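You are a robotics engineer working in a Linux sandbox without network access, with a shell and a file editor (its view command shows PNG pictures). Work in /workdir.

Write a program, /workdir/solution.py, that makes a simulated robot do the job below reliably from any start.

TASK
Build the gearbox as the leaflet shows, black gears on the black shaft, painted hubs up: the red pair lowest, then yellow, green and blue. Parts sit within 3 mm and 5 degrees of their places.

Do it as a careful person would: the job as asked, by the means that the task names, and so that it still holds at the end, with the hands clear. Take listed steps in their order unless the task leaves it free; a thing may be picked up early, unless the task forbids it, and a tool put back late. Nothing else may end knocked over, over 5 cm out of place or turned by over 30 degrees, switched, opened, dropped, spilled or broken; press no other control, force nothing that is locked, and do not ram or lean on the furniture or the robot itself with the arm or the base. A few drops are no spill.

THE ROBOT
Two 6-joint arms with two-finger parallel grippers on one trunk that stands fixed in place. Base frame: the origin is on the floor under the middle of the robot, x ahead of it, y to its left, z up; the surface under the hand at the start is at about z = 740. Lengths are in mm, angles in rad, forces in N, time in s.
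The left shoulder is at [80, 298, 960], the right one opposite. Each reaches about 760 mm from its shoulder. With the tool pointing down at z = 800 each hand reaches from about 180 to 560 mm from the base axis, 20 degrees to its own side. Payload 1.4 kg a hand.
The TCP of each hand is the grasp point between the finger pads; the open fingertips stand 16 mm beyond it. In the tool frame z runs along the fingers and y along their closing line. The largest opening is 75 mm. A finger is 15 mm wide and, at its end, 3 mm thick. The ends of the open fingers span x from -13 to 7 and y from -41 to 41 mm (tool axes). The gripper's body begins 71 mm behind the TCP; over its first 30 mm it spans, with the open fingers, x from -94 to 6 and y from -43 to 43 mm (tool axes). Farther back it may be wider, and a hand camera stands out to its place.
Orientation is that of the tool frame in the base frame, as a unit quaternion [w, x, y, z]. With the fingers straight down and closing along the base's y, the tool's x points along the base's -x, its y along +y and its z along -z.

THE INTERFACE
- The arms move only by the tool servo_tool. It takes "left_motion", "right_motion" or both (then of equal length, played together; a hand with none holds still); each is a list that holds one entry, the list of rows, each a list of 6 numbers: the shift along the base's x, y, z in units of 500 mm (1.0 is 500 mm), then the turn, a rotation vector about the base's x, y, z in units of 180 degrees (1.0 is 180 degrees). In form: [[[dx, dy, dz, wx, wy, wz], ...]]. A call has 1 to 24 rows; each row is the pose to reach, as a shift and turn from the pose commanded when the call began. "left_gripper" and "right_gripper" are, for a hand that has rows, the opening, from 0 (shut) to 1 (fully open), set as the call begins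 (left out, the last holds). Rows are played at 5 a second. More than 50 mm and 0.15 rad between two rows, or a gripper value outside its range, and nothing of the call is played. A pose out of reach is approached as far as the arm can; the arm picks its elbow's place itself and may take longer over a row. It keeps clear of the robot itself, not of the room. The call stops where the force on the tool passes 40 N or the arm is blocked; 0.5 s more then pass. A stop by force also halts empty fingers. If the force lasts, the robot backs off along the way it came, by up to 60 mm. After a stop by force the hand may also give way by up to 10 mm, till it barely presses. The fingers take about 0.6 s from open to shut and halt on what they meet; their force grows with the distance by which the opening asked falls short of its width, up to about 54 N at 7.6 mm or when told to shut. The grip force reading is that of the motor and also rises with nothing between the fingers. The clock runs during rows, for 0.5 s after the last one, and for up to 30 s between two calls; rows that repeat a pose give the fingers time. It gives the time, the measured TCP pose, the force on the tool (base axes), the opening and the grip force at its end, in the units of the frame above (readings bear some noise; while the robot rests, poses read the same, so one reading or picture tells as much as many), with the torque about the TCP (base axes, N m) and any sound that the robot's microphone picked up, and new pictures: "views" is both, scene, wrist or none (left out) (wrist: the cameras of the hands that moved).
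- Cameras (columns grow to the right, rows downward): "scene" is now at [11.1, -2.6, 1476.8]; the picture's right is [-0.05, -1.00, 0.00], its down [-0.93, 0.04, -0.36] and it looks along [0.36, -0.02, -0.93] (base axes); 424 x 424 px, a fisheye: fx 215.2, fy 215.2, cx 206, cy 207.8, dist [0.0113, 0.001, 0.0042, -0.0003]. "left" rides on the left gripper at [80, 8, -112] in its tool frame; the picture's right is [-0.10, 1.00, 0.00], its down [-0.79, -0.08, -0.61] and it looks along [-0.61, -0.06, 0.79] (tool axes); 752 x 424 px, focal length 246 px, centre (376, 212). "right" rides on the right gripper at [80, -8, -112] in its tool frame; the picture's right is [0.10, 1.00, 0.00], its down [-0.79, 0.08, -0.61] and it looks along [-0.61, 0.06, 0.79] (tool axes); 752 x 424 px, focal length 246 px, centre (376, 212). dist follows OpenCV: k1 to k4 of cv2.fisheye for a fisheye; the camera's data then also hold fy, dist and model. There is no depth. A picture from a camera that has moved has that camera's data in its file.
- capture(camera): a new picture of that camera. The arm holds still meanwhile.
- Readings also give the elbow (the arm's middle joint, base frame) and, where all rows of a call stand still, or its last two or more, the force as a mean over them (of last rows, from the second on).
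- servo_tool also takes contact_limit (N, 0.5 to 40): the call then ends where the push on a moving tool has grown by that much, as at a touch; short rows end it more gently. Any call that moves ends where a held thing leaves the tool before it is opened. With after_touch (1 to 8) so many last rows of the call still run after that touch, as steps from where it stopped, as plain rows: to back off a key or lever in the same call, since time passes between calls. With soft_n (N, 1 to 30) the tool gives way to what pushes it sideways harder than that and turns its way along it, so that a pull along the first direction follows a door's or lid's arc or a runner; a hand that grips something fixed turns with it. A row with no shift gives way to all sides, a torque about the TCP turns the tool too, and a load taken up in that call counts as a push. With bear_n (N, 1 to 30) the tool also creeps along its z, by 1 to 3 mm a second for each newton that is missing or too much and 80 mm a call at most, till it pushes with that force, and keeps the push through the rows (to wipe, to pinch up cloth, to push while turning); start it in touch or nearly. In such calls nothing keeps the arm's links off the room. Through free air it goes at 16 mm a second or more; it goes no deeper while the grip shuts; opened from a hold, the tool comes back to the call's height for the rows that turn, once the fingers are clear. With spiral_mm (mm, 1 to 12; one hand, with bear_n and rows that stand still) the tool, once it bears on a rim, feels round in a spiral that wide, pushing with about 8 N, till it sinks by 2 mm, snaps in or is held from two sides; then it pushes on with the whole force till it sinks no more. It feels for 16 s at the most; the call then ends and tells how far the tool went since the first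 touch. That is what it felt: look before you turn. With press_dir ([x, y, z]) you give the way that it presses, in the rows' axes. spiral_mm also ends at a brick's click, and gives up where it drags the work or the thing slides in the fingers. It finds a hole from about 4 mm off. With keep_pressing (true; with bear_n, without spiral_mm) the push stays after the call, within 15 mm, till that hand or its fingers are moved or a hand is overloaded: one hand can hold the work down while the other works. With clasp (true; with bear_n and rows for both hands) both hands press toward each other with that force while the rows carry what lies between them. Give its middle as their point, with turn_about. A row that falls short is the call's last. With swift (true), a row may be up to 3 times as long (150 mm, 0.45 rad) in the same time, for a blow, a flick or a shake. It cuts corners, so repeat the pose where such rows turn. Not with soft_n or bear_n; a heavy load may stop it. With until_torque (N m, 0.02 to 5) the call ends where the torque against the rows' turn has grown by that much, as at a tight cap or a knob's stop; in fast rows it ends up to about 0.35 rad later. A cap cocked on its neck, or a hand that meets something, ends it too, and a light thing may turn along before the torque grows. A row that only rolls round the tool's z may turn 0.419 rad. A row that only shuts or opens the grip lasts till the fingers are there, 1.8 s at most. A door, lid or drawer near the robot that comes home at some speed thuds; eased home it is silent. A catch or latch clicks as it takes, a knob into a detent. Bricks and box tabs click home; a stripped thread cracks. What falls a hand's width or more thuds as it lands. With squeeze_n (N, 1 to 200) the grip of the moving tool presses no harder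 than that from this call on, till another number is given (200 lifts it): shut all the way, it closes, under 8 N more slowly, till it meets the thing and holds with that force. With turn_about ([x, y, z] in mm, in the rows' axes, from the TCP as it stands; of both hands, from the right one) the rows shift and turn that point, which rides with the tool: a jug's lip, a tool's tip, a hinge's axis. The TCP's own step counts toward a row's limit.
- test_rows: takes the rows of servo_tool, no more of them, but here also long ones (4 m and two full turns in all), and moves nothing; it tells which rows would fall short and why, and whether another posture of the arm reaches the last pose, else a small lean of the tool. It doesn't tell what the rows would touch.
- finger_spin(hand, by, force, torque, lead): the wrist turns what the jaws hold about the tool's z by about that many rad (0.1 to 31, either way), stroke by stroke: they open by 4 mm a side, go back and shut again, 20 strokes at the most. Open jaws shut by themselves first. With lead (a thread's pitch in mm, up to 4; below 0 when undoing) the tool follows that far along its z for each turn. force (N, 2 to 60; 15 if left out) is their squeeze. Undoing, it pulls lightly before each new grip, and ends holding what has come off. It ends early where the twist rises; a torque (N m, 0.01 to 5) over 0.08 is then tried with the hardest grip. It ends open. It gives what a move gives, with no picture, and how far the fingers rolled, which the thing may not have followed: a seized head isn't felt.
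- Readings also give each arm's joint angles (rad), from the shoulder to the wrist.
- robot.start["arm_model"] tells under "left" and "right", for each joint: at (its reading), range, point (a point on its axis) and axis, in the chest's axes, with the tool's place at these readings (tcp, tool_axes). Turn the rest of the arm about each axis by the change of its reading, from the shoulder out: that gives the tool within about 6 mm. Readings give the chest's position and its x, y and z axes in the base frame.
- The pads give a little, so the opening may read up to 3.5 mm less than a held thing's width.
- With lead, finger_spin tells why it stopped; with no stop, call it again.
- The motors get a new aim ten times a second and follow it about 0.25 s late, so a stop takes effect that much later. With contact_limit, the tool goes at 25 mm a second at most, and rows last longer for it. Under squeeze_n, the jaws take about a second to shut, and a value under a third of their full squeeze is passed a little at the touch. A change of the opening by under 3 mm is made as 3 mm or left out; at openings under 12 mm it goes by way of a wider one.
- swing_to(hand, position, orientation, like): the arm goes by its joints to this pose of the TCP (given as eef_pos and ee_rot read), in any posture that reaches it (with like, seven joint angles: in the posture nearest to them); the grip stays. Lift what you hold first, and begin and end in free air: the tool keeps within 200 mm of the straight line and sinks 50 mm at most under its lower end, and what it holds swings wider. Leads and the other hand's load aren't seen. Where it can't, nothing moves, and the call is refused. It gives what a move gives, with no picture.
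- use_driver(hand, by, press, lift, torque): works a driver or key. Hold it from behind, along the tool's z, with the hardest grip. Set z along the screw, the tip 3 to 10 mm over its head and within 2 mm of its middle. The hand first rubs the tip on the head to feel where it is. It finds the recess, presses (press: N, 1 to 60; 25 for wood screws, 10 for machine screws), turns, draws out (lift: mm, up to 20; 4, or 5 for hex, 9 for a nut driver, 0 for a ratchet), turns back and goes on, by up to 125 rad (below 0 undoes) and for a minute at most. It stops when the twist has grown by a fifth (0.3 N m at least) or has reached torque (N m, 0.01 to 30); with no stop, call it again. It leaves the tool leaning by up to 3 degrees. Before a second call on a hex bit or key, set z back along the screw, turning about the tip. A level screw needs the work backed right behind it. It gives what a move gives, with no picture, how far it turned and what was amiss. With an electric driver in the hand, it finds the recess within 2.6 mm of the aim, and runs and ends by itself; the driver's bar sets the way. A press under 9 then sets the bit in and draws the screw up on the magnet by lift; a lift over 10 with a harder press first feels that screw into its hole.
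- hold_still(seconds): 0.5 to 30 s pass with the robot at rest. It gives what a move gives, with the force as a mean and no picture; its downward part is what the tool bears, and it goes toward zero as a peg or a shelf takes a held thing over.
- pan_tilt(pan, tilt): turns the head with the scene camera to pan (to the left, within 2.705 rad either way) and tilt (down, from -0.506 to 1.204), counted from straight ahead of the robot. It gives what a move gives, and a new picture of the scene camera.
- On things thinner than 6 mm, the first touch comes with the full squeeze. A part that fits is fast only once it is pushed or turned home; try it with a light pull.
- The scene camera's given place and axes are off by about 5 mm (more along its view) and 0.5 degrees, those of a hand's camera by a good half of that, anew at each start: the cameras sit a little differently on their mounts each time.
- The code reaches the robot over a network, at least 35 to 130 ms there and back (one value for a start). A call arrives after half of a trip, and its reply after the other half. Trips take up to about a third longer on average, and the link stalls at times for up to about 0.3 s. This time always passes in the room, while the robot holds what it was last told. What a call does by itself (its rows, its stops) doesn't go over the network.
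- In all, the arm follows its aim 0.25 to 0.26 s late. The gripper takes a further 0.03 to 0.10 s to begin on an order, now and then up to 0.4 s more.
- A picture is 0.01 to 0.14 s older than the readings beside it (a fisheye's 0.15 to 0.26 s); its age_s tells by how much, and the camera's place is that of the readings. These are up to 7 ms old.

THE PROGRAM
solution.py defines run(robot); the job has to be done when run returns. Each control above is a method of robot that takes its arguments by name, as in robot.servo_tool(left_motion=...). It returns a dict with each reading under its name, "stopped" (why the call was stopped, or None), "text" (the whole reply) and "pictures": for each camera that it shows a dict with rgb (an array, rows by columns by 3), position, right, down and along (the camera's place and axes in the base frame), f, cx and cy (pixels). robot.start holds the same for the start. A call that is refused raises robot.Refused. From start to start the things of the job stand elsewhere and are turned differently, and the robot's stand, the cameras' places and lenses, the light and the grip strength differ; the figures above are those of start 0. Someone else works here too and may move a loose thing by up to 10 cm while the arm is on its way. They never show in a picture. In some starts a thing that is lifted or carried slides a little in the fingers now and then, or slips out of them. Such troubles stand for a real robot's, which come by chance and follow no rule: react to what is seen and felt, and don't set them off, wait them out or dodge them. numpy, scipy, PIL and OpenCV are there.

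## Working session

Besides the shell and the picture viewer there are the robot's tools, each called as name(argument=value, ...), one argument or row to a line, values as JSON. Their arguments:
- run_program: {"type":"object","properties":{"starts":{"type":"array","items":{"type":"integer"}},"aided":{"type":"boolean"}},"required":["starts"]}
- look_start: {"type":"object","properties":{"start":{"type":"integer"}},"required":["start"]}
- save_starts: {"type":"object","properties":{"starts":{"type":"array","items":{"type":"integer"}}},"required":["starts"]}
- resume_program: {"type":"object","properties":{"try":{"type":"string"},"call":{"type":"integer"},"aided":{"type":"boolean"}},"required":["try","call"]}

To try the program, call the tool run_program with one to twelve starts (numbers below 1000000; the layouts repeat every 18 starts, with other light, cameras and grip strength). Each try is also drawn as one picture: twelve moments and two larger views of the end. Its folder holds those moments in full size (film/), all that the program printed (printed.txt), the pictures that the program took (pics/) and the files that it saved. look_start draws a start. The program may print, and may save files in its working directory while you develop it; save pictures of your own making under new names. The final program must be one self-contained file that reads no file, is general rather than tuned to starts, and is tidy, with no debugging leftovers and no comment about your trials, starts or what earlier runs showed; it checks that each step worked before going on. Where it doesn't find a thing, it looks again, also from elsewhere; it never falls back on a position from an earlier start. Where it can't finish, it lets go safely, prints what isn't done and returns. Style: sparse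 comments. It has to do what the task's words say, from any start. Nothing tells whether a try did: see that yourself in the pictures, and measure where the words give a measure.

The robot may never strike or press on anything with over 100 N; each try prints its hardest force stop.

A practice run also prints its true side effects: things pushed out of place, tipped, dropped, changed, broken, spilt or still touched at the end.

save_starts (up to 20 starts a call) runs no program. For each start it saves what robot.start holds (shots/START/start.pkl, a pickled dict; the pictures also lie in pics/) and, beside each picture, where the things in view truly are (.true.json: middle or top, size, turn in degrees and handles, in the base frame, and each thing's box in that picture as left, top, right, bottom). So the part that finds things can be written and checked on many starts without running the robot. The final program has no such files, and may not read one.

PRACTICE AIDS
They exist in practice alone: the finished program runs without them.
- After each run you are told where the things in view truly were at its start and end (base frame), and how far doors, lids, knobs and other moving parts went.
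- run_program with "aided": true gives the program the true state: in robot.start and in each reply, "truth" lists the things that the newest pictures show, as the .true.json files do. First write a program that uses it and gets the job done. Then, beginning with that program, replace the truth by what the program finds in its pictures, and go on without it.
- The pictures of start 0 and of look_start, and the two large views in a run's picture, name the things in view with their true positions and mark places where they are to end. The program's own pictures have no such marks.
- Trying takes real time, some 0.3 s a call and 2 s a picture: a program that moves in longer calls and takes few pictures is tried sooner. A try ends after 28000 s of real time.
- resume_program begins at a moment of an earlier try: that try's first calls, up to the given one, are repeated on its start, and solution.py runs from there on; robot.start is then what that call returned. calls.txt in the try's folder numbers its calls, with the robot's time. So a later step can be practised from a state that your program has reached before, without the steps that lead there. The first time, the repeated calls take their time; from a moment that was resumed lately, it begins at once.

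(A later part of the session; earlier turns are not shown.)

```bash
cd /workdir; cat dev/plan.py; cat tmp/hs.py tmp/hs2.py tmp/sl.py; cat dev/harness.py
```

```text
import numpy as np
from kin import *
from vision import *
from parts import *
from detect import *

SAFE_HEIGHT = 128.0


def box_points(low, high, step):
    """Points on the faces of a box."""
    grid = np.stack(np.meshgrid(*[np.linspace(a, b, int((b - a) / step) + 2) for a, b in zip(low, high)]), -1).reshape(-1, 3)
    return grid[np.any((grid == low) | (grid == high), 1)]


def hand_points(opening):
    """Points on the hand in the tool frame."""
    finger = []
    for z in (15.5, 13, 9, 4, -1, -6, -12, -19, -27, -36, -46, -55):
        back, front, thick = (np.interp(-z, -FINGER[:, 0], FINGER[:, k]) for k in (1, 2, 3))
        finger += [[x, opening / 2 + y, z] for x in np.linspace(back, front, int((front - back) / 11) + 2) for y in (0, thick)]
    motor = [[-44 + 30 * np.cos(t), 30 * np.sin(t), z] for t in np.arange(10) * np.pi / 5 for z in (-115, -135, -155, -180, -205)]
    stalk = [[x, y, -115 - 0.15 * x] for x in range(-10, 70, 14) for y in (-12, 12)]
    return np.concatenate([finger, np.multiply(finger, [1, -1, 1]), box_points([-94, -48, -100], [10, 48, -57], 16),
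                           motor, stalk, box_points([72, -24, -138], [100, 24, -106], 14)])


def fixture_posts():
    rim = np.array([[x, s * y] for s in (1, -1) for x, y in RIM[::s]])
    wall = np.concatenate([np.linspace(a, b, int(np.linalg.norm(b - a) / 6) + 1, endpoint=False) for a, b in zip(rim, rim[1:])])
    return np.array([[*foot[:2], r + 0.4, h + 0.4] for foot, _, r, h in fixture_solids()]
                    + [[0, s * SEAT_Y, 23.4, SEAT_TOP] for s in (1, -1)] + [[x, y, 3, RIM_TOP] for x, y in wall]
                    + [[x, y, 4, 6] for x in range(-82, -35, 11) for y in RAILS_Y])


def gap(side, above):
    return np.where((side > 0) & (above > 0), np.hypot(side, above), np.maximum(side, above))


def ground_gap(x, leaflet):
    """Distance of points from the table, the board, the housing's base and the leaflet."""
    out = x[..., 2] - TABLE
    for near, far, half, top in ((*BOARD, 0), BASE):
        side = np.maximum(np.maximum(near - x[..., 0], x[..., 0] - far), np.abs(x[..., 1]) - half)
        out = np.minimum(out, gap(side, x[..., 2] - top))
    x = carry(inverse(leaflet).astype(x.dtype), x)
    return np.minimum(out, gap(np.abs(x[..., 1]) - 220, 0.5 * x[..., 2] - 0.87 * x[..., 0] - 4))


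def crowding(hands, opening, posts, leaflet):
    """A cost for each hand pose: zero with room all round, infinite where the hand would touch."""
    points = hand_points(opening)
    lever = np.linalg.norm(points * [1, 0, 1] - PAD, axis=1)
    x = carry(hands, points).astype(np.float32)
    ratio = (ground_gap(x, leaflet) / (1 + 0.08 * lever)).min(1)
    low, high = x.min((0, 1)) - 25, x.max((0, 1)) + 25
    posts = posts[np.all((posts[:, :2] + posts[:, 2:3] > low[:2]) & (posts[:, :2] - posts[:, 2:3] < high[:2]), 1)].astype(np.float32)
    for i in np.flatnonzero(ratio > 0.3):
        near = x[i, :, 2] < posts[:, 3].max(initial=-99) + 20
        if near.any():
            p = x[i, near, None]
            side = np.hypot(p[..., 0] - posts[:, 0], p[..., 1] - posts[:, 1]) - posts[:, 2]
            need = (1 + 0.08 * lever[near])[:, None]
            ratio[i] = min(ratio[i], (gap(side / (need + 3), (p[..., 2] - posts[:, 3]) / need)).min())
    return np.where(ratio > 0.3, 12 * np.maximum(1 - ratio, 0) ** 2, np.inf)


def strain(arm, hands):
    """A cost for each hand pose: small in easy postures, infinite out of reach."""
    q, room = arm.joints(hands), arm.room(hands)
    awkward = 0.25 * (q[..., 4] - np.pi / 2) ** 2 + 0.08 * q[..., 5] ** 2 + 0.6 * (1 + hands[..., 2, 2])
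    return np.where(room > 0, awkward + 150 * np.maximum(0.16 - room, 0) ** 2, np.inf)


def open_to(width):
    return np.minimum(width + 13, 75.0)


def best_hands(arm, places, extra, tools, openings, around, rise=25):
    """For each grasp the cheapest hand pose, and its cost, with the part at one of these places (each with an extra cost)."""
    hands = places[None] @ tools[:, None]
    cost = np.where((hands[..., 2, 2] < -0.4) & (np.abs(hands[..., 2, 1]) < 0.7), extra + 2 * hands[..., 2, 1] ** 2, np.inf)
    for height in (0, rise):
        ok = np.isfinite(cost)
        if ok.any():
            cost[ok] += strain(arm, shifted(hands[ok], UP * height)) / 2
    best, chosen, grasp = np.full(len(tools), np.inf), hands[:, 0].copy(), np.arange(len(tools))
    for k in np.argsort(cost, 1).T:
        todo = cost[grasp, k] < best - 0.03
        for opening in np.unique(openings[todo]):
            g = np.flatnonzero(todo & (openings == opening))
            total = cost[g, k[g]] + crowding(hands[g, k[g]], opening, *around)
            g, total = g[total < best[g]], total[total < best[g]]
            best[g], chosen[g] = total, hands[g, k[g]]
    return best, chosen


def free_spots(board, posts, discs):
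    """Free places on the board for a footprint of discs (x, y, radius): between the arms and ahead of each."""
    grid = np.stack(np.meshgrid(np.arange(BOARD[0], BOARD[1], 6), np.arange(-BOARD[2], BOARD[2], 6)), -1).reshape(-1, 2)
    x = grid[:, None] + discs[:, :2]
    inside = (np.minimum(x - [BOARD[0], -BOARD[2]], [BOARD[1], BOARD[2]] - x).min(-1) - discs[:, 2]).min(1) > 11
    grid, x = grid[inside], x[inside]
    room = np.linalg.norm(x - np.clip(x, [BASE[0], -BASE[2]], [BASE[1], BASE[2]]), axis=-1)
    for post in posts:
        room = np.minimum(room, np.hypot(x[..., 0] - post[0], x[..., 1] - post[1]) - post[2])
    room = (room - discs[:, 2]).min(1)
    tight = 8 * np.maximum(40 - room, 0) + 1e4 * (room < 8)
    ideals = carry(inverse(board), np.array([[400.0, y, 0] for y in (0, 260, -260)]))
    return [grid[np.argmin(np.linalg.norm(grid - ideal[:2], axis=1) + tight)] for ideal in ideals]


def stations(kind, board, posts, level_only):
    """Ways to set a part down for a new grasp: its poses at rest, and slanting ones from which it falls that way."""
    turns, out = np.radians(np.arange(0, 360, 15.0)), []
    if kind is PLATE:
        for turn in about(UP, turns[::2]):
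            discs = np.array([[*(turn @ foot)[:2], r] for foot, _, r, _ in kind.solids()[::2]])
            out += [(pose([[*spot, 0]], turn),) * 2 for spot in free_spots(board, posts, discs)[:2]]
        return out
    for spot in free_spots(board, posts, np.array([[0, 0, max(kind.radius, kind.height / 2)]])):
        def poses(headings, tilts):
            return resting(kind, np.array([[*spot, h + half, np.radians(-t if half else t)] for h in headings for t in tilts for half in (0, np.pi)]))

        out.append((poses(turns[:12], [0]), poses(turns, [1] if kind.long else [10, 20, 30])))
        if not level_only:
            out += [(poses([h], [90]), poses([h], [78, 102])) for h in turns[::3]]
    return out


def falls(places):
    """The cost of letting a part go at a slant."""
    return 2 * np.abs(np.sin(2 * np.arccos(np.clip(places[:, 2, 2], -1, 1))))


class Move:
    """An arm takes a part at the pose start with this grasp and brings it to end: its own place, or one on the way that it rests at."""

    def __init__(self, arm, tool, width, start, end, rest):
        self.arm, self.tool, self.width, self.start, self.end, self.rest = arm, tool, width, start, end, rest


def plan_move(arms, part, step, around, shake):
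    """The first move of the cheapest way to the part's place, or None. shake(n) varies the costs of the grasps."""
    kind = part.kind
    tools, widths, own = kind.grasps()
    own = own + shake(len(tools))

    def table(places, extra=0.0, wanted=None, openings=open_to(widths), rise=25):
        cost, hands = np.full((len(arms), len(tools)), np.inf), np.zeros((len(arms), len(tools), 4, 4))
        for k, arm in enumerate(arms):
            g = np.arange(len(tools)) if wanted is None else np.flatnonzero(wanted[k])
            if len(g):
                cost[k, g], hands[k, g] = best_hands(arm, places, extra, tools[g], openings[g], around, rise)
        return cost, hands

    def into_place(wanted):
        cost, hands = table(*step.places(), wanted, widths + 6, step.depth + 10)
        return cost + 2 * own, hands

    def set_down(rest, slanting):
        take, hands = table(rest)
        drop, others = table(slanting, falls(slanting), ~np.isfinite(take))
        return take, np.minimum(take, drop) + own + 2.5, np.where(np.isfinite(take)[..., None, None], hands, others)

    pick, grips = table(part.at @ kind.spins)
    ways = [(*into_place(np.isfinite(pick) & (kind.long or part.tilt < 8)), None)]
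    if (pick + ways[0][0]).min() > 4.5:
        options = stations(kind, arms[0].board, around[0], part.tilt < 60)
        takes, puts, ends = zip(*[set_down(*option) for option in options])
        ready = [take if kind.long or rest[0, 2, 2] > 0.9 else take + np.inf for take, (rest, _) in zip(takes, options)]
        to_go = np.min(ready + into_place(np.isfinite(ready).any(0))[0], (1, 2))
        for _ in range(2):
            to_go = np.minimum(to_go, np.min(takes + np.min(puts + to_go[:, None, None], 0), (1, 2)))
        ways += [(put + more, hands, rest[0]) for put, more, hands, (rest, _) in zip(puts, to_go, ends, options)]
    cost, hands, rest = min(ways, key=lambda way: (pick + way[0]).min())
    k, g = np.unravel_index((pick + cost).argmin(), cost.shape)
    log('plan', arms[k].name, 'cost', (pick + cost)[k, g], 'pick', pick[k, g], 'pitch', np.degrees(np.arctan2(tools[g, 0, 2], -tools[g, 2, 2])), 'width', widths[g], 'own', own[g], 'via', None if rest is None else rest[:3, 2:].T.ravel())  # DBG
    if np.isfinite((pick + cost)[k, g]):
        return Move(arms[k], tools[g], widths[g], grips[k, g] @ inverse(tools[g]), hands[k, g] @ inverse(tools[g]), rest)
    return None
import sys; sys.path.insert(0,'/workdir/tmp')
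from chk import *
def cases(pat,runs):
    out=[]
    for f in runs:
        run=f.split('/')[-1]; L=open(f+'/dbg.txt').read().split('\n'); name=''
        for i,l in enumerate(L):
            if '=====' in l: name=re.search(r'===== (.*?) \[',l).group(1)
            if '] in hand' in l and re.search(pat,name):
                c=int(l.split(']')[0][1:]); job=Job(R); restore(job,lastcp(run,c)); v=view_at(run,c)
                T=[np.array(t['centre'])-STATE['origin'] for t in log_of(run)[c][2]['truth'] if NAMES.get(t['name'],t['name'])==name]
                pad=carry(v.hand,PAD[None])[0]; T=[t for t in T if np.linalg.norm(t-pad)<45]
                if T:
                    v.img=v.img.astype(np.uint8); out.append((run,c,name,v,min(T,key=lambda t:np.linalg.norm(t-pad)),[(p.kind.name,p.at) for p in job.parts if p.fitted]))
    return out
if __name__=='__main__':
    runs=[r for r in sorted(glob.glob('/workdir/runs/02[458]_*')) if os.path.exists(r+'/views.pkl')]
    D=cases('washer|gear|dowel',runs); print(len(D)); pickle.dump(D,open('tmp/held.pkl','wb'))
import sys; sys.path.insert(0,'/workdir/tmp')
from chk import *
import parts as P
D=pickle.load(open('tmp/held.pkl','rb'))
def ev(pat,dz=0,noise=.8,vague=2.5,show=False):
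    rnd=np.random.default_rng(1); rows=[]
    for run,c,name,v,t,fitted in D:
        if not re.search(pat,name): continue
        v=copy.copy(v); v.img=v.img.astype(np.float32); k=KINDS[name]; job=Job(R); job.parts=[Part(KINDS[n],a) for n,a in fitted]
        e=rnd.normal(size=3)*noise; e-=v.hand[:3,1]*(e@v.hand[:3,1])*.7
        p=Part(k,pose(t-k.middle+e+UP*dz),vague); job.held=p; job.parts.append(p); job.in_hand=inverse(v.hand)@p.at
        got=[]; builtins.log=lambda *a:got.append(a); job.measure_held(v); a=got[-1]
        rows.append((a[1],a[7],np.linalg.norm((p.centre-t)[:2]),abs((p.centre-t)[2]),a[5]))
        if show and (rows[-1][2]>2.6 or rows[-1][3]>2.6): print('  ',run,c,name,np.round(rows[-1],2))
    r=np.array(rows); print(pat,dz,len(r),'score',np.percentile(r[:,0],[0,10,50]),'share',np.percentile(r[:,1],[0,10,50]),'xy',np.percentile(r[:,2],[50,90,100]),'z',np.percentile(r[:,3],[50,90,100]))
if __name__=='__main__':
  for tint in (YELLOW,np.array([.25,.25,-.8]),np.array([.15,.15,-.8]),np.array([0,0,-.7])):
    P.WASHER.rings=[(z,r,s*tint) for z in (0,2) for r,s in ((13,1),(BORE,-1))]; P.OUTLINE['brass']=tint
    print(tint); ev('washer'); ev('washer',3.5)
import re,glob,sys,collections,numpy as np
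S=collections.defaultdict(list)
for f in sorted(glob.glob('/workdir/runs/02[4-9]*/dbg.txt')+glob.glob('/workdir/runs/03*/dbg.txt')):
    L=open(f).read().split('\n'); name=''
    for i,l in enumerate(L):
        if '=====' in l: name=re.sub(r' gear with the| hub|\[.*?\]|=| [\d.]+$','',l).strip()
        if '] in hand' in l:
            n=[float(x) for x in re.findall(r'-?\d+\.?\d*',l.split(']',1)[1])]
            t=[float(x) for x in re.findall(r'-?\d+\.?\d*',L[i+1].split(']',1)[1])] if 'truth' in L[i+1] else [0]*4
            S[name].append((n[0],n[3],np.hypot(*t[:2]),t[2]))
            if abs(n[2])>.1 or np.hypot(*t[:2])>2.6 or abs(t[2])>2.6: print(f.split('/')[-2][:3]+'_'+f.split('start')[1][:-8],l.split(']')[0][1:],name,'score',n[0],'slid',n[2],'share',n[3],'err',t)
for k,v in S.items():
    v=np.array(v); print(k,len(v),'score',np.percentile(v[:,0],[0,10,50]).round(2),'share',np.percentile(v[:,1],[0,10,50]).round(2),'xy',np.percentile(v[:,2],[50,90]).round(1))
"""Development only: logging, recording, checkpoints, truth."""
import sys,os,re,glob,builtins,pickle,numpy as np,copy
np.set_printoptions(suppress=True,precision=2,linewidth=200)
STATE={'calls':0,'truth':{},'log':[],'clock':0}
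def log(*a):
    if STATE.get('file') is None: STATE['file']=sys.stdout if os.environ.get('OFFLINE') else open('dbg.txt','w')
    print(re.sub(' +',' ',' '.join([f"[{STATE['calls']}]",*[f'{x:.2f}' if isinstance(x,(float,np.floating)) else str(x) for x in a]])),file=STATE['file'],flush=True)
class Recorder:
    def __init__(s,robot): s._r=robot; s.start=robot.start; s.Refused=robot.Refused; s.note(s.start,'start',{}); s.start={**s.start,'pictures':{**pickle.load(open(sorted(glob.glob('/workdir/shots/*/start.pkl'))[0],'rb'))['pictures'],**s.start.get('pictures',{})}} if s.start['clock']>1 else s.start
    def note(s,r,name,kw):
        STATE['last']=r; r={k:v for k,v in r.items() if k!='pictures'}; r['call']=STATE['calls']; STATE['log'].append((name,kw,r))
        if STATE.get('origin') is None:
            for t in r.get('truth') or []:
                if t['name']=='main shaft': STATE['origin']=np.array(t['centre'])-[105,150,49.5]
    def __getattr__(s,name):
        def call(**kw):
            r=getattr(s._r,name)(**kw); STATE['calls']+=1; s.note(r,name,kw)
            if r.get('stopped'): log('STOPPED',r['stopped'],r['clock'])
            return r
        return call
def checkpoint(job):
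    d=dict(arms=[{k:v for k,v in a.__dict__.items() if k not in('robot','reply')} for a in job.arms],leaflet=job.leaflet,in_hand=job.in_hand,held=job.parts.index(job.held) if job.held else None,holder=job.arms.index(job.holder) if job.holder else 0,calls=STATE['calls'],origin=STATE.get('origin'),
           parts=[(p.kind.name,{k:v for k,v in p.__dict__.items() if k!='kind'}) for p in job.parts],
           steps=[job.parts.index(s.part) if s.part in job.parts else None for s in job.steps])
    pickle.dump(d,open(f"cp_{STATE['calls']}.pkl",'wb')); log('checkpoint',STATE['last']['clock']); dump(job)
def restore(job,f):
    import parts as P
    d=pickle.load(open(f,'rb')); STATE['calls']=d['calls']; STATE['origin']=d.get('origin')
    for a,x in zip(job.arms,d['arms']): a.__dict__.update(x)
    K={s.kind.name:s.kind for s in job.steps}
    job.parts=[]
    for n,x in d['parts']:
        p=P.Part(K[n],None); p.__dict__.update(x); job.parts.append(p)
    job.leaflet,job.in_hand,job.holder=d['leaflet'],d['in_hand'],job.arms[d['holder']]; job.held=None if d['held'] is None else job.parts[d['held']]
    for s,i in zip(job.steps,d['steps']): s.part=None if i is None else job.parts[i]
def dump(job):
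    pickle.dump(STATE['log'],open('log.pkl','wb')); pickle.dump(STATE.setdefault('views',[]),open('views.pkl','wb'))
def keep_view(view):
    v=copy.copy(view); v.img=v.blind=v.maps=None; STATE.setdefault('views',[]).append(v)
    if v.share<.7 or np.abs(v.surprise[:3]).max()>2.5: log('view',len(STATE['views'])-1,v.arm,'share',v.share,v.surprise[:3],np.degrees(v.surprise[3:]))
def truth_of(part,what):
    for _,_,r in STATE['log'][::-1]:
        if r.get('truth') is not None: break
    T=[t for t in r.get('truth') or [] if NAMES.get(t['name'],t['name'])==part.kind.name]
    if T and STATE.get('origin') is not None:
        t=min(T,key=lambda t:np.linalg.norm(np.array(t['centre'])-STATE['origin']-part.centre))
        log('   truth',what,(np.array(t['centre'])-STATE['origin']-part.centre).round(1),[v for k,v in t.items() if 'tilt' in k or 'tip' in k])
builtins.keep_view=keep_view; builtins.truth_of=truth_of
builtins.log=log; builtins.checkpoint=checkpoint
NAMES={'main shaft':'black shaft','output shaft':'silver shaft'}
for a,b,c in zip(('smallest','small','large','largest'),('largest','large','small','smallest'),('red','yellow','green','blue')):
    NAMES[a+' black gear']=f'black gear with the {c} hub'; NAMES[b+' silver gear']=f'silver gear with the {c} hub'
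```

```bash
cd /workdir; python3 tmp/sl.py 2>&1 | cut -c1-170; cat dev/detect.py | head -150
```

```text
024_26 275 thrust washer score 0.29 slid 0.0 share 0.53 err [2.8, 2.2, -1.1, 1.0]
024_27 344 silver blue score 0.59 slid 0.0 share 0.44 err [2.1, 1.7, -1.3, 1.0]
024_31 238 black blue score 0.58 slid 4.5 share 0.65 err [-1.1, -0.3, 2.8, 3.0]
025_39 245 silver green score 0.74 slid 0.0 share 0.56 err [0.6, -0.2, -2.7, 4.0]
025_40 423 shift drum score 0.66 slid 0.0 share 0.53 err [0.4, 0.8, 2.7, 178.0]
025_40 455 shift drum score 0.46 slid 3.5 share 0.55 err [-1.2, -0.9, 3.0, 179.0]
025_41 328 silver blue score 0.68 slid 4.0 share 0.67 err [-0.1, 1.1, 2.5, 5.0]
025_41 455 end plate score 0.58 slid 1.06 share 0.81 err [0, 0, 0, 0]
025_43 205 silver green score 0.52 slid 4.0 share 0.51 err [0.1, 0.9, -0.4, 4.0]
025_46 123 silver red score 0.62 slid 0.0 share 0.65 err [0.5, 2.6, -2.5, 1.0]
025_46 224 black blue score 0.36 slid 0.0 share 0.08 err [0.6, -1.6, -4.3, 1.0]
025_46 314 dowel pin score 0.86 slid 0.0 share 0.61 err [2.2, -1.7, 1.3, 0.0]
025_47 347 thrust washer score 0.14 slid 3.5 share 0.4 err [-0.1, -0.7, 1.4, 1.0]
028_66 354 end plate score 0.63 slid 1.38 share 0.81 err [0, 0, 0, 0]
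028_67 258 black blue score 0.74 slid 4.5 share 1.0 err [-0.6, -0.5, 0.1, 1.0]
028_70 272 thrust washer score 0.38 slid 0.0 share 0.49 err [1.9, -2.0, 0.3, 1.0]
028_70 292 thrust washer score 0.15 slid 8.0 share 0.12 err [-1.6, -1.3, 8.5, 1.0]
028_70 294 thrust washer score 0.15 slid 5.0 share 0.16 err [-1.5, -1.5, 14.0, 0.0]
028_70 296 thrust washer score 0.15 slid 5.5 share 0.11 err [-2.1, -1.2, 19.2, 1.0]
028_70 297 thrust washer score 0.18 slid 0.0 share 0.11 err [-1.9, -1.7, 19.5, 1.0]
028_82 272 thrust washer score 0.26 slid 0.0 share 0.18 err [-3.7, 2.6, 2.5, 1.0]
028_84 420 end plate score 0.59 slid -3.64 share 0.81 err [0, 0, 0, 0]
029_67 72 black shaft score 0.18 slid 0.0 share 0.46 err [-3.4, 3.3, -17.6, 8.0]
029_67 85 black shaft score 0.22 slid 0.0 share 0.46 err [-13.1, 11.7, -15.0, 22.0]
029_67 98 black shaft score 0.33 slid -4.5 share 0.4 err [-20.2, 17.0, -14.2, 36.0]
029_67 101 black shaft score 0.35 slid 0.0 share 0.43 err [-20.6, 17.5, -14.7, 36.0]
029_67 110 black shaft score 0.33 slid 0.0 share 0.39 err [-24.1, 19.7, -11.0, 43.0]
029_67 179 black shaft score 0.17 slid 0.0 share 0.35 err [-21.9, -13.4, 3.3, 176.0]
029_68 91 silver shaft score 0.37 slid 0.0 share 0.55 err [-1.3, -2.1, -18.3, 1.0]
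029_68 97 silver shaft score 0.38 slid 15.0 share 0.52 err [-14.7, -8.5, 0.0, 22.0]
029_68 100 silver shaft score 0.52 slid 0.0 share 0.46 err [-14.7, -9.1, 0.2, 21.0]
029_87 146 black yellow score 0.72 slid 0.0 share 0.85 err [1.5, -2.5, -2.5, 8.0]
029_88 301 shift drum score 0.35 slid 4.5 share 0.32 err [-4.3, -4.7, -16.6, 2.0]
029_91 197 silver yellow score 0.44 slid 4.0 share 0.57 err [0.2, 0.8, -0.2, 4.0]
029_94 291 silver blue score 0.91 slid 0.0 share 0.94 err [2.8, 1.1, -0.6, 19.0]
029_99 456 end plate score 0.69 slid -2.04 share 0.87 err [0, 0, 0, 0]
ball bearing 79 score [0.48 0.66 0.78] share [0.34 0.6  0.73] xy [0.5 1.2]
black shaft 41 score [0.17 0.33 0.55] share [0.33 0.39 0.46] xy [ 0.8 17.6]
silver shaft 37 score [0.37 0.72 0.9 ] share [0.44 0.49 0.64] xy [0.5 1.1]
black red 40 score [0.31 0.44 0.7 ] share [0.   0.   0.59] xy [0.8 1.5]
silver red 50 score [0.4  0.59 0.67] share [0.18 0.5  0.72] xy [0.6 1.4]
black yellow 40 score [0.41 0.59 0.74] share [0.18 0.39 0.75] xy [0.8 1.6]
silver yellow 39 score [0.44 0.55 0.67] share [0.28 0.5  0.67] xy [0.7 1.2]
black green 36 score [0.42 0.62 0.8 ] share [0.15 0.39 0.78] xy [1.  1.9]
silver green 38 score [0.42 0.52 0.61] share [0.26 0.37 0.56] xy [0.6 1.4]
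black blue 40 score [0.3  0.56 0.77] share [0.08 0.25 0.82] xy [1.  1.6]
silver blue 38 score [0.47 0.54 0.62] share [0.22 0.42 0.62] xy [0.9 1.8]
thrust washer 69 score [0.14 0.24 0.42] share [0.11 0.29 0.46] xy [0.8 2.4]
shift drum 39 score [0.35 0.64 0.8 ] share [0.32 0.52 0.64] xy [0.6 1.4]
dowel pin 64 score [0.56 0.7  0.82] share [0.34 0.44 0.55] xy [1. 2.]
end plate 41 score [0.38 0.59 0.78] share [0.57 0.78 0.84] xy [0. 0.]
import cv2
import numpy as np
from kin import *
from vision import *
from parts import *
from harness import STATE  # DBG

# Ranges of warmth, hue and log brightness, in a picture balanced on the wooden board.
COLOURS = [('steel', (-0.1, 0.41), (-0.08, 0.08), (-1.2, 9)), ('steel', (0.04, 0.24), (-0.155, 0), (-0.9, -0.25)),
           ('black', (-0.2, 0.38), (-0.1, 0.12), (-9, -0.5)), ('black', (-0.3, 0.66), (-0.14, 0.3), (-9, -1.15)),
           ('black', (-9, 9), (-9, 9), (-9, -1.65)),
           ('red', (0.1, 9), (0.14, 9), (-0.85, 9)), ('yellow', (0.3, 9), (-9, -0.05), (-0.2, 9)),
           ('yellow', (0.6, 9), (-9, -0.07), (-0.9, 9)),
           ('green', (-0.3, 0.25), (-9, -0.3), (-0.85, 9)), ('blue', (-9, -0.1), (0, 9), (-0.7, 9)),
           ('brass', (0.6, 9), (-0.18, -0.035), (-0.8, 0.5))]
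ZONE = (-225.0, 185.0, 490.0)


def in_pieces(function, rows):
    """Applies a function to many rows with little memory."""
    return np.concatenate([function(rows[k:k + 300]) for k in range(0, len(rows), 300)])


def ground_level(x):
    level = np.full(x.shape[:-1], TABLE)
    for near, far, half, top in ((*BOARD, 0), BASE):
        level[(x[..., 0] > near) & (x[..., 0] < far) & (np.abs(x[..., 1]) < half)] = top
    return level


def evidence(view):
    """For each pixel and stuff, from -1 to 1, how surely it shows that stuff."""
    if view.maps is None:
        board = np.stack(np.meshgrid(np.arange(-175, 146, 8.0), np.arange(-415, 416, 8.0), 0.0), -1).reshape(-1, 3)
        wood = view.sample(view.img, view.project(board[view.shows(board) & (ground_level(board) == 0)]))
        wood = wood[wood[:, 0] > 1.25 * wood[:, 2]]
        c = view.img / np.float32(np.median(wood, 0) / [1.2, 1, 0.68] if len(wood) > 20 else 130)
        light = c.mean(-1) + np.float32(0.04)
        traits = [c @ np.float32([0.9, 0, -0.9]) / light, c @ np.float32([0.66, -1.11, 0.45]) / light, np.log(light)]
        depth = dict.fromkeys(STUFFS, -9.0)
        for name, *ranges in COLOURS:
            inside = [np.minimum(t - low, high - t) / soft for t, (low, high), soft in zip(traits, ranges, (0.035, 0.025, 0.15))]
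            depth[name] = np.maximum(depth[name], np.min(inside, 0))
        for name in PAINTS:
            depth[name] = cv2.dilate(np.float32(depth[name]), np.ones((3, 1)))
        # A gear's back has no paint near it; that of a black one may shine grey.
        unpainted = -np.max([depth[name] for name in PAINTS], 0)
        depth['bare steel'] = np.minimum(depth['steel'], unpainted)
        depth['bare black'] = np.minimum(np.maximum(depth['black'], np.minimum(depth['steel'], 0.45)), unpainted)
        view.maps = np.stack([np.tanh(depth[name]) for name in STUFFS], -1).astype(np.float16)
    return view.maps


def solid_hull(foot, axis, radius, height):
    return np.concatenate([circle(foot + z * axis, radius, ANY, 12, axis)[:, 0] for z in (0, height)])


def part_hulls(part):
    return [solid_hull(*solid) for solid in part.solids(-2.5)]


def leaflet_hull(foot):
    return carry(foot, np.array([[x, y, z] for x, z in ((-3, 0), (150, 265), (190, 0)) for y in (-216, 216)], float))


def fixture_hulls():
    corners = np.array([[BASE[0], -BASE[2], 0], [BASE[0], BASE[2], 0], [BASE[1], BASE[2], 0], [BASE[1], -BASE[2], 0]])
    sides = [np.r_[solid_hull(a, UP, 2, BASE[3]), solid_hull(b, UP, 2, BASE[3])] for a, b in zip(corners, np.roll(corners, 1, 0))]
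    return [housing_hull(), *sides, *[solid_hull(*solid) for solid in fixture_solids() if solid[3] > 15]]


def resting(kind, x):
    """Poses of a part lowered onto the ground, from rows of x, y, heading and tilt."""
    turn = about(UP, x[:, 2]) @ about(LEFT, x[:, 3])
    m = pose(x[:, :2] @ np.eye(3)[:2] - turn @ kind.middle, turn)
    points = carry(m, np.r_[kind.skin[:, :3], Part(kind, None).outline()])
    m[:, 2, 3] += (ground_level(points) - points[..., 2]).max(1)
    return m


def tipped(kind, x):
    """Rows of x, y, heading and tilt, with the flat discs among them tipped over any edge that they overhang."""
    x, lean = x.copy(), np.radians(np.arange(70, 3, -1.0))
    flat = np.abs(np.sin(x[:, 3])) < 1e-6
    for near, far, half, step in ((*BOARD, -TABLE), BASE):
        out = x[:, :2] - np.clip(x[:, :2], [near, -half], [far, half])
        beyond = np.linalg.norm(out, axis=1)
        overhang = (step / np.sin(lean) - kind.radius) * np.cos(lean) + 5 * np.sin(lean)
        tilt = np.interp(beyond, overhang, lean)
        rows = flat & (beyond > 0) & (beyond < kind.radius * np.cos(tilt) + 1)
        x[rows, 2], x[rows, 3] = np.arctan2(out[rows, 1], out[rows, 0]), x[rows, 3] + tilt[rows]
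    return x


class Finder:
    """Scores poses of parts by the colours in some views; pixels of things already known do not count."""

    def __init__(self, views, hulls, solids=()):
        self.views, self.open, self.solids = views, [view.blind == 0 for view in views], list(solids)
        self.random = np.random.default_rng(0)
        for view, free in zip(views, self.open):
            table = np.array([[x, y, TABLE] for x in np.linspace(-222, 400, 30) for y in np.linspace(-560, 560, 50)])
            free &= view.outline([table[(table - view.eye) @ view.axes[:, 2] > 20]]) > 0
        self.explain(hulls)

    def explain(self, hulls):
        for view, free in zip(self.views, self.open):
            free &= view.outline(hulls, 1) == 0

    def probe(self, k, x, stuff):
        """The evidence at points x in the k-th view, and how much a square millimetre counts there."""
        view = self.views[k]
        u, v = np.moveaxis(np.rint(view.project(x)).astype(int), -1, 0)
        rows, columns = self.open[k].shape
        inside = (u >= 0) & (u < columns) & (v >= 0) & (v < rows)
        low = x[..., 2] < 0
        inside[low] &= ground_level(x[low] + (view.eye - x[low]) * x[low, 2:] / (x[low, 2:] - view.eye[2])) < 0
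        u, v = u * inside, v * inside
        nearness = np.minimum(260 ** 2 / np.sum((x - view.eye) ** 2, -1), 1.3)
        return evidence(view)[v, u, stuff], nearness * (inside & self.open[k][v, u])

    def top_view(self, x, stuff):
        found, weight = np.array([self.probe(k, x, STUFFS.index(stuff)) for k in range(len(self.views))]).swapaxes(0, 1)
        return np.sum((found + 1) * weight, 0) / (2 * weight.sum(0) + 0.5)

    def leaflet(self):
        """The pose of the foot of the leaflet, which leans back behind the board."""
        paper = self.top_view(np.stack(np.meshgrid(np.arange(100, 340, 2.0), np.arange(-500, 500, 2.0), TABLE, indexing='ij'), -1)[:, :, 0], 'steel')
        along = np.linspace(-205, 205, 24)
        marks = np.array([[x, y, 0, sign] for x, sign in ((3, 1), (-3, -1), (-8, -0.5)) for y in along]
                         + [[x, s * y, 0, sign] for s in (1, -1) for y, sign in ((206, 1), (216, -1)) for x in (3, 7)])
        x, y, turn = np.meshgrid(np.arange(165, 270, 2.0), np.arange(-200, 200, 4.0), np.radians(np.arange(-18, 19)))
        feet = pose(np.c_[x.ravel(), y.ravel(), np.full(x.size, TABLE)], about(UP, turn.ravel()))

        def match(feet):
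            cells = np.clip(np.rint((carry(feet, marks[:, :3])[..., :2] - [100, -500]) / 2).astype(int), 0, np.array(paper.shape) - 1)
            return paper[cells[..., 0], cells[..., 1]] @ marks[:, 3]

        return feet[np.argmax(in_pieces(match, feet))]

    def score(self, kind, poses):
        """How well parts at these poses match, from -1 to 1, and how many full views' worth of them is seen."""
        samples, n = np.r_[kind.skin, kind.halo], len(kind.skin)
        x, normals = carry(poses, samples[:, :3]), samples[:, 3:6] @ np.swapaxes(poses[:, :3, :3], 1, 2)
        total, seen = np.zeros((2, len(poses)))
        for k, view in enumerate(self.views):
            rows = view.inside(poses[:, :3, 3], -40)
            if rows.any():
                found, weight = self.probe(k, x[rows], samples[:, 6].astype(int))
                facing = np.sum(unit(view.eye - x[rows]) * normals[rows], -1)
```

```bash
cd /workdir; sed -n 150,250p dev/detect.py; cat tmp/chk.py | head -60; cat tmp/ds.py
```

```text
                facing = np.sum(unit(view.eye - x[rows]) * normals[rows], -1)
                body = weight[:, :n] * np.maximum(facing[:, :n], 0) * kind.skin[:, 7] / (0.25 * kind.skin[:, 7].sum())
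                beside = weight[:, n:] * np.maximum(0.5 - np.abs(facing[:, n:]), 0)
                spill = np.sum(np.maximum(found[:, n:], 0) * beside, 1) / (beside.sum(1) + 0.1)
                total[rows] += np.sum(found[:, :n] * body, 1) - 0.7 * spill * body.sum(1)
                seen[rows] += body.sum(1)
        return total / (seen + 0.15 + 0.05 * len(self.views)), seen

    def taken(self, x):
        """Which places lie within a thing already known."""
        discs = np.array([[*(foot + axis * h / 2)[:2], r] for foot, axis, r, h in self.solids]).reshape(-1, 3)
        return np.any(np.linalg.norm(x[:, None, :2] - discs[:, :2], axis=-1) < discs[:, 2] + 3, 1)

    def seeds(self, kind, allowed):
        """The places where the kind's stuffs show most."""
        cell = 2.5
        grid = np.stack(np.meshgrid(np.arange(ZONE[0], ZONE[1], cell), np.arange(-ZONE[2], ZONE[2], cell), [0.0], indexing='ij'), -1)[:, :, 0]
        grid[..., 2], ok, out = ground_level(grid), allowed(grid), []
        body = [(kind.stuff, z) for z in ((kind.radius, 0.7 * kind.height) if kind.long else (min(kind.height, 8),))]
        for stuff, z in body + [(STUFFS[int(s)], 11) for s in np.unique(kind.skin[:, 6]) if STUFFS[int(s)] not in (kind.stuff, 'bare steel')]:
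            heat = np.zeros(ok.shape)
            heat[ok] = self.top_view(grid[ok] + UP * z, stuff)
            heat = cv2.GaussianBlur(heat, (0, 0), min(0.5 * kind.radius, 7) / cell)
            peaks = np.argwhere((heat == cv2.dilate(heat, np.ones((9, 9)))) & (heat > 0.06))
            out += [grid[i, j, :2] for i, j in sorted(peaks, key=lambda p: -heat[tuple(p)])[:5]]
        return np.array(out).reshape(-1, 2)

    def polish(self, kind, at, vague=2.5):
        """Fits a pose to the edges. Returns a merit from colours and edges, the share of edges found, and the pose."""
        part = Part(kind, at)
        views = sorted([view for view in self.views if view.shows(part.centre[None])[0] or len(self.views) < 3],
                       key=lambda view: np.linalg.norm(view.eye - part.centre))[:4]
        spread = doubt([vague, vague, 0.5], [0.3, 0.3, vague]) if part.level else doubt([vague, vague, 0.7], [2, 2, 4])
        share = fit_part(part, views, spread, self.solids, (7, 5, 3, 2, 1.5) if vague > 1 else (3, 2, 1.5))
        if share < 0.4:
            part.at = at
        quality = self.score(kind, part.at[None])[0][0]
        credit = 0.4 if kind.paint and part.tilt > 90 else 0.8
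        return quality + credit * max(share - 0.4, 0), share, part.at if kind is PLATE else aligned(part.at, at)

    def drum_ends(self, at):
        """This pose of the drum or the reverse, whichever fits better: its ends differ only in the length of their pins."""
        pivot = DRUM.middle[2] if abs(at[2, 2]) > 0.99 else np.mean(DRUM.sections[2][:2])
        fits = [self.polish(DRUM, m, 1.5)[1:] for m in (at, at @ pose(2 * pivot * UP, about(AHEAD, np.pi)))]
        log('   ends', *[x for share, m in fits for x in (share, clarity(Part(DRUM, m), self.views, self.solids))], at[:3, 2])  # DBG
        return max(fits, key=lambda fit: fit[0] + clarity(Part(DRUM, fit[1]), self.views, self.solids))[1]

    def search(self, kind, allowed, hint=()):
        """The best resting pose of a part of this kind, and its merit."""
        seeds = np.r_[self.seeds(kind, allowed), np.reshape(hint, (-1, 2))]
        if not len(seeds):
            return -1.0, None
        count, reach = 50 if kind.radius < 40 else 400, 0.15 * max(kind.height, 2 * kind.radius)

        def poses(x):
            return resting(kind, x if kind.long or kind is PLATE else tipped(kind, x))

        def slanting(x):
            return np.abs(np.sin(2 * x[:, 3])) > 1e-6

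        def rarity(x):
            return 0.1 * slanting(x) + 0.15 * (kind is DOWEL) * (x[:, 4] > 1) + 2 * (self.taken(x) | ~allowed(x))

        x = np.array([[*seed, 0, tilt, tilt] for seed in seeds for tilt in np.radians(kind.tilts)])
        for keep, scale in zip((4, 3, 2, 2, 1, 1, 1, 1), (1, 0.7, 0.5, 0.35, 0.25, 0.15, 0.1, 0.06)):
            spread = [reach, reach, 4 if scale == 1 else 0.7, 0, 0] + np.outer(slanting(x), [0, 0, 0, 0.3, 0])
            steps = self.random.normal(size=(len(x), count // 2 if len(x) > 20 else count, 5)) * scale * spread[:, None]
            steps[:, 0] = 0
            tries = (x[:, None] + steps).reshape(-1, 5)
            merits = in_pieces(lambda x: self.score(kind, poses(x))[0] - rarity(x), tries).reshape(len(x), -1)
            x, merit = tries.reshape(steps.shape)[np.arange(len(x)), merits.argmax(1)], merits.max(1)
            order = np.argsort(-merit)
            order = order[merit[order] > merit.max() - 0.35 - scale]
            x = np.concatenate([x[order][x[order, 4] == tilt][:keep] for tilt in np.unique(x[:, 4])])
        found = [self.polish(kind, at) for at in poses(x)]
        STATE['families'] = ['%d:%.2f/%.2f' % (np.degrees(r[4]), f[0], f[1]) for r, f in zip(x, found)]  # DBG
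        merit, upright = np.array([f[0] for f in found]) - rarity(x), np.array([f[2][2, 2] for f in found])
        best = np.argmax(merit - 0.05 * (upright < 0.5) - 0.15 * (upright < -0.5) * (kind.paint is not None))
        return merit[best], found[best][2]

    def find(self, kinds, allowed, least):
        """A part for each of these kinds that shows well enough, the surest first."""
        def candidate(kind):
            merit, at = self.search(kind, allowed)
            return merit, at, kind, None if at is None else self.score(kind, at[None])[0][0]

        out, best = [], [candidate(kind) for kind in kinds]
        while best:
            best.sort(key=lambda b: b[0] + 0.1 * np.log(b[2].skin[:, 7].sum()))
            merit, at, kind, quality = best.pop()
            if merit > least and abs(self.score(kind, at[None])[0][0] - quality) > 0.05:
                best.append(candidate(kind))
            elif merit > least:
                out.append(Part(kind, at))
                out[-1].doubted = merit < 0.4 or out[-1].tilt > 2
                out[-1].merit = merit; log('found', kind.name, merit, out[-1].centre, out[-1].tilt)  # DBG
                self.explain(part_hulls(out[-1]))
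                self.solids += out[-1].solids()
        return out
import sys,time; sys.path.insert(0,'/workdir/tmp')
from ds import *
import re,builtins,job as J
class R: start=pickle.load(open(sorted(glob.glob('/workdir/shots/*/start.pkl'))[0],'rb')); Refused=Exception
def lastcp(run,call):
    return max((f for f in glob.glob(f'runs/{run}/cp_*.pkl') if int(f.split('cp_')[1][:-4])<=call),key=lambda f:int(f.split('cp_')[1][:-4]))
builtins.log=lambda *a:None; builtins.truth_of=lambda *a:None
if __name__=='__main__':
  for run in sys.argv[1:]:
    t=open(f'runs/{run}/dbg.txt').read(); V={v.call:v for v in views_of(run)}
    calls=[int(m) for m in re.findall(r'\[(\d+)\] placed',t)]; hov=[int(m) for m in re.findall(r'\[(\d+)\] in hand',t)]
    pos=[];neg=[];seen=set()
    for c in calls:
        job=Job(R); restore(job,lastcp(run,c-1))
        st=[s for s in job.steps if not s.part][0]; k=job.steps.index(st)
        if k in seen: continue
        seen.add(k); p=job.loose(st.kind); 
        if not p: continue
        p=p[0]; st.part=p
        pos.append('%.2f%s'%((r:=job.rests_at(st,[view_at(run,c)]))[0],'^' if r[1]>2 else ''))
        h=max(x for x in hov if x<c); st.depth=0.1 if st.kind is not DOWEL else st.depth
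        neg.append('%.2f'%job.rests_at(st,[view_at(run,h)])[0])
    print(run,'+',' '.join(pos)); print(' '*len(run),'-',' '.join(neg))
import sys,os,pickle,glob; sys.path.insert(0,'/workdir/dev'); os.environ['OFFLINE']='1'
from harness import *
from job import *
import cv2
KINDS={s.kind.name:s.kind for s in leaflet_steps()}
def load(run,n=12):
    V=pickle.load(open(f'/workdir/runs/{run}/views.pkl','rb'))[:n]
    for v in V:
        v.img=v.img.astype(np.float32); v.maps=None
        if v.share<.7: locate_camera(v,doubt(1,.2),fixture_solids())
    L=pickle.load(open(f'/workdir/runs/{run}/log.pkl','rb'))[:18]; T={}
    for _,_,r in L:
        for t in r.get('truth') or []: T[(t['name'],tuple(np.round(np.array(t['centre'])/15)))]=t
    o=np.array([t['centre'] for t in T.values() if t['name']=='main shaft'][0])-[105,150,50]; out=[]
    for t in T.values():
        k=KINDS.get(NAMES.get(t['name'],t['name']))
        if k is None: continue
        c=np.array(t['centre'])-o; tilt=[v for kk,v in t.items() if 'tilt' in kk or 'tip' in kk]; tilt=tilt[0] if tilt else 0
        f=c.copy(); f[2]=t['foot_top_z'][0]-754
        p=Part(k,pose(f) if k is not PLATE else pose(f-[0,21,0],about(UP,np.pi/2))); p.ttilt=tilt; p.true=c+[0,0,.5]; out.append(p)
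    return V,out
RUNS=sorted(os.path.basename(d) for d in glob.glob('/workdir/runs/016_*'))+['015_start0']
def crop(v,x,half=45,size=150):
    uv=v.project(np.array([x],float))[0]; r=half*v.f/((x-v.eye)@v.axes[:,2]); s=size/2/r
    M=np.array([[-s,0,size/2+s*uv[0]],[0,-s,size/2+s*uv[1]]]); return cv2.warpAffine(v.img.astype(np.uint8),M,(size,size),flags=cv2.INTER_CUBIC)
def sheet(ims,cols,f='/workdir/tmp/a.png'):
    ims=list(ims)
    while len(ims)%cols: ims.append(ims[0]*0)
    cv2.imwrite(f,np.vstack([np.hstack(ims[i:i+cols]) for i in range(0,len(ims),cols)])[...,::-1])
def views_of(run): return pickle.load(open(f'/workdir/runs/{run}/views.pkl','rb'))
import functools
@functools.lru_cache(None)
def log_of(run): return pickle.load(open(f'/workdir/runs/{run}/log.pkl','rb'))
@functools.lru_cache(None)
def picmap(run):
    L=log_of(run); off=L[1][2].get('call',1)-1
    calls=[k+off for k,(n,kw,r) in enumerate(L) if kw.get('views')=='wrist']
    F=sorted((f for f in glob.glob(f'/workdir/runs/{run}/pics/*.png') if 'scene' not in f and '/000_' not in f),key=lambda f:int(os.path.basename(f).split('_')[0]))
    return dict(zip(calls[::-1],F[::-1])) if off else dict(zip(calls,F))
def full(run,v,call=None):
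    v=copy.copy(v); v.img=cv2.imread(picmap(run)[call or v.call])[...,::-1].astype(np.float32); v.maps=None
    v.blind=np.zeros(v.img.shape[:2],np.uint8); v.blind=v.outline(carry(v.hand,hand_hulls(v.width)),2); return v
def view_at(run,call): return full(run,[v for v in views_of(run) if v.call==call][-1])
def bright(im,g=.7): return (255*(np.clip(im,0,255)/255)**g).astype(np.uint8)
```

```bash
cd /workdir; grep -h "FAILED" runs/02[2-9]*/dbg.txt | sed 's/^\[[0-9]*\] //; s/\(black\|silver\) gear with the [a-z]* hub/gear/' | sort | uniq -c | sort -rn; for r in runs/02[2-9]*; do grep -H "slipped\|left the tool" $r/dbg.txt 2>/dev/null | grep FAILED | cut -c1-110; done
```

```text
      9 FAILED no dowel pin is in sight
      8 FAILED the gear has moved
      8 FAILED the fingers missed the end plate
      8 FAILED no thrust washer is in sight
      7 FAILED the gear is not where it was seen
      7 FAILED no black shaft is in sight
      6 FAILED the end plate has shifted in the fingers
      5 FAILED the gear is not all the way down
      5 FAILED the fingers missed the gear
      5 FAILED the ball bearing has moved
      4 FAILED the arm was stopped (stopped in row 6 (right hand): the held thing left the tool; the commanded pose is now the measured one)
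      4 FAILED no gear is in sight
      3 FAILED the arm was stopped (stopped in row 6 (left hand): the held thing left the tool; the commanded pose is now the measured one)
      2 FAILED the shift drum has moved
      2 FAILED the gear is not in its place
      2 FAILED the black shaft is not in its place
      2 FAILED the arm was stopped (out of reach)
      2 FAILED stopped in row 6 (right hand): the held thing left the tool
      2 FAILED row 1 steps farther than a row can; nothing moved
      1 FAILED the thrust washer is not in its place
      1 FAILED the thrust washer has moved
      1 FAILED the end plate has moved
      1 FAILED the end plate did not go in
      1 FAILED the dowel pin is not in its place
      1 FAILED the ball bearing has shifted in the fingers
      1 FAILED the arm was stopped (stopped in row 8 (right hand): the held thing left the tool; the commanded pose is now the measured one)
      1 FAILED the arm was stopped (stopped in row 5 (right hand): the held thing left the tool; the commanded pose is now the measured one)
      1 FAILED the arm was stopped (stopped in row 5 (left hand): the held thing left the tool; the commanded pose is now the measured one)
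      1 FAILED the arm was stopped (stopped in row 11 (left hand): the held thing left the tool; the commanded pose is now the measured one)
      1 FAILED the arm was stopped (stopped in row 10 (right hand): the held thing left the tool; the commanded pose is now the measured one)
      1 FAILED the arm was stopped (stopped in row 1 (right hand): the held thing left the tool; the commanded pose is now the measured one)
      1 FAILED stopped in row 8 (right hand): the held thing left the tool
      1 FAILED stopped in row 6 (left hand): the held thing left the tool
runs/023_start23/dbg.txt:[192] FAILED the arm was stopped (stopped in row 6 (right hand): the held thing left 
runs/024_start35/dbg.txt:[29] FAILED the arm was stopped (stopped in row 5 (left hand): the held thing left th
runs/024_start35/dbg.txt:[140] FAILED the arm was stopped (stopped in row 10 (right hand): the held thing left
runs/025_start40/dbg.txt:[139] FAILED the arm was stopped (stopped in row 6 (right hand): the held thing left 
runs/025_start40/dbg.txt:[216] FAILED the arm was stopped (stopped in row 5 (right hand): the held thing left 
runs/025_start40/dbg.txt:[248] FAILED the arm was stopped (stopped in row 6 (left hand): the held thing left t
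runs/025_start40/dbg.txt:[333] FAILED the arm was stopped (stopped in row 8 (right hand): the held thing left 
runs/025_start40/dbg.txt:[405] FAILED the arm was stopped (stopped in row 6 (right hand): the held thing left 
runs/025_start41/dbg.txt:[23] FAILED the arm was stopped (stopped in row 6 (left hand): the held thing left th
runs/025_start41/dbg.txt:[271] FAILED the arm was stopped (stopped in row 1 (right hand): the held thing left 
runs/028_start67/dbg.txt:[140] FAILED the arm was stopped (stopped in row 6 (left hand): the held thing left t
runs/028_start84/dbg.txt:[143] FAILED the arm was stopped (stopped in row 6 (right hand): the held thing left 
runs/028_start84/dbg.txt:[405] FAILED the arm was stopped (stopped in row 11 (left hand): the held thing left 
runs/029_start88/dbg.txt:[230] FAILED stopped in row 6 (right hand): the held thing left the tool
runs/029_start88/dbg.txt:[296] FAILED stopped in row 6 (right hand): the held thing left the tool
runs/029_start99/dbg.txt:[113] FAILED stopped in row 8 (right hand): the held thing left the tool
runs/029_start99/dbg.txt:[258] FAILED stopped in row 6 (left hand): the held thing left the tool
```

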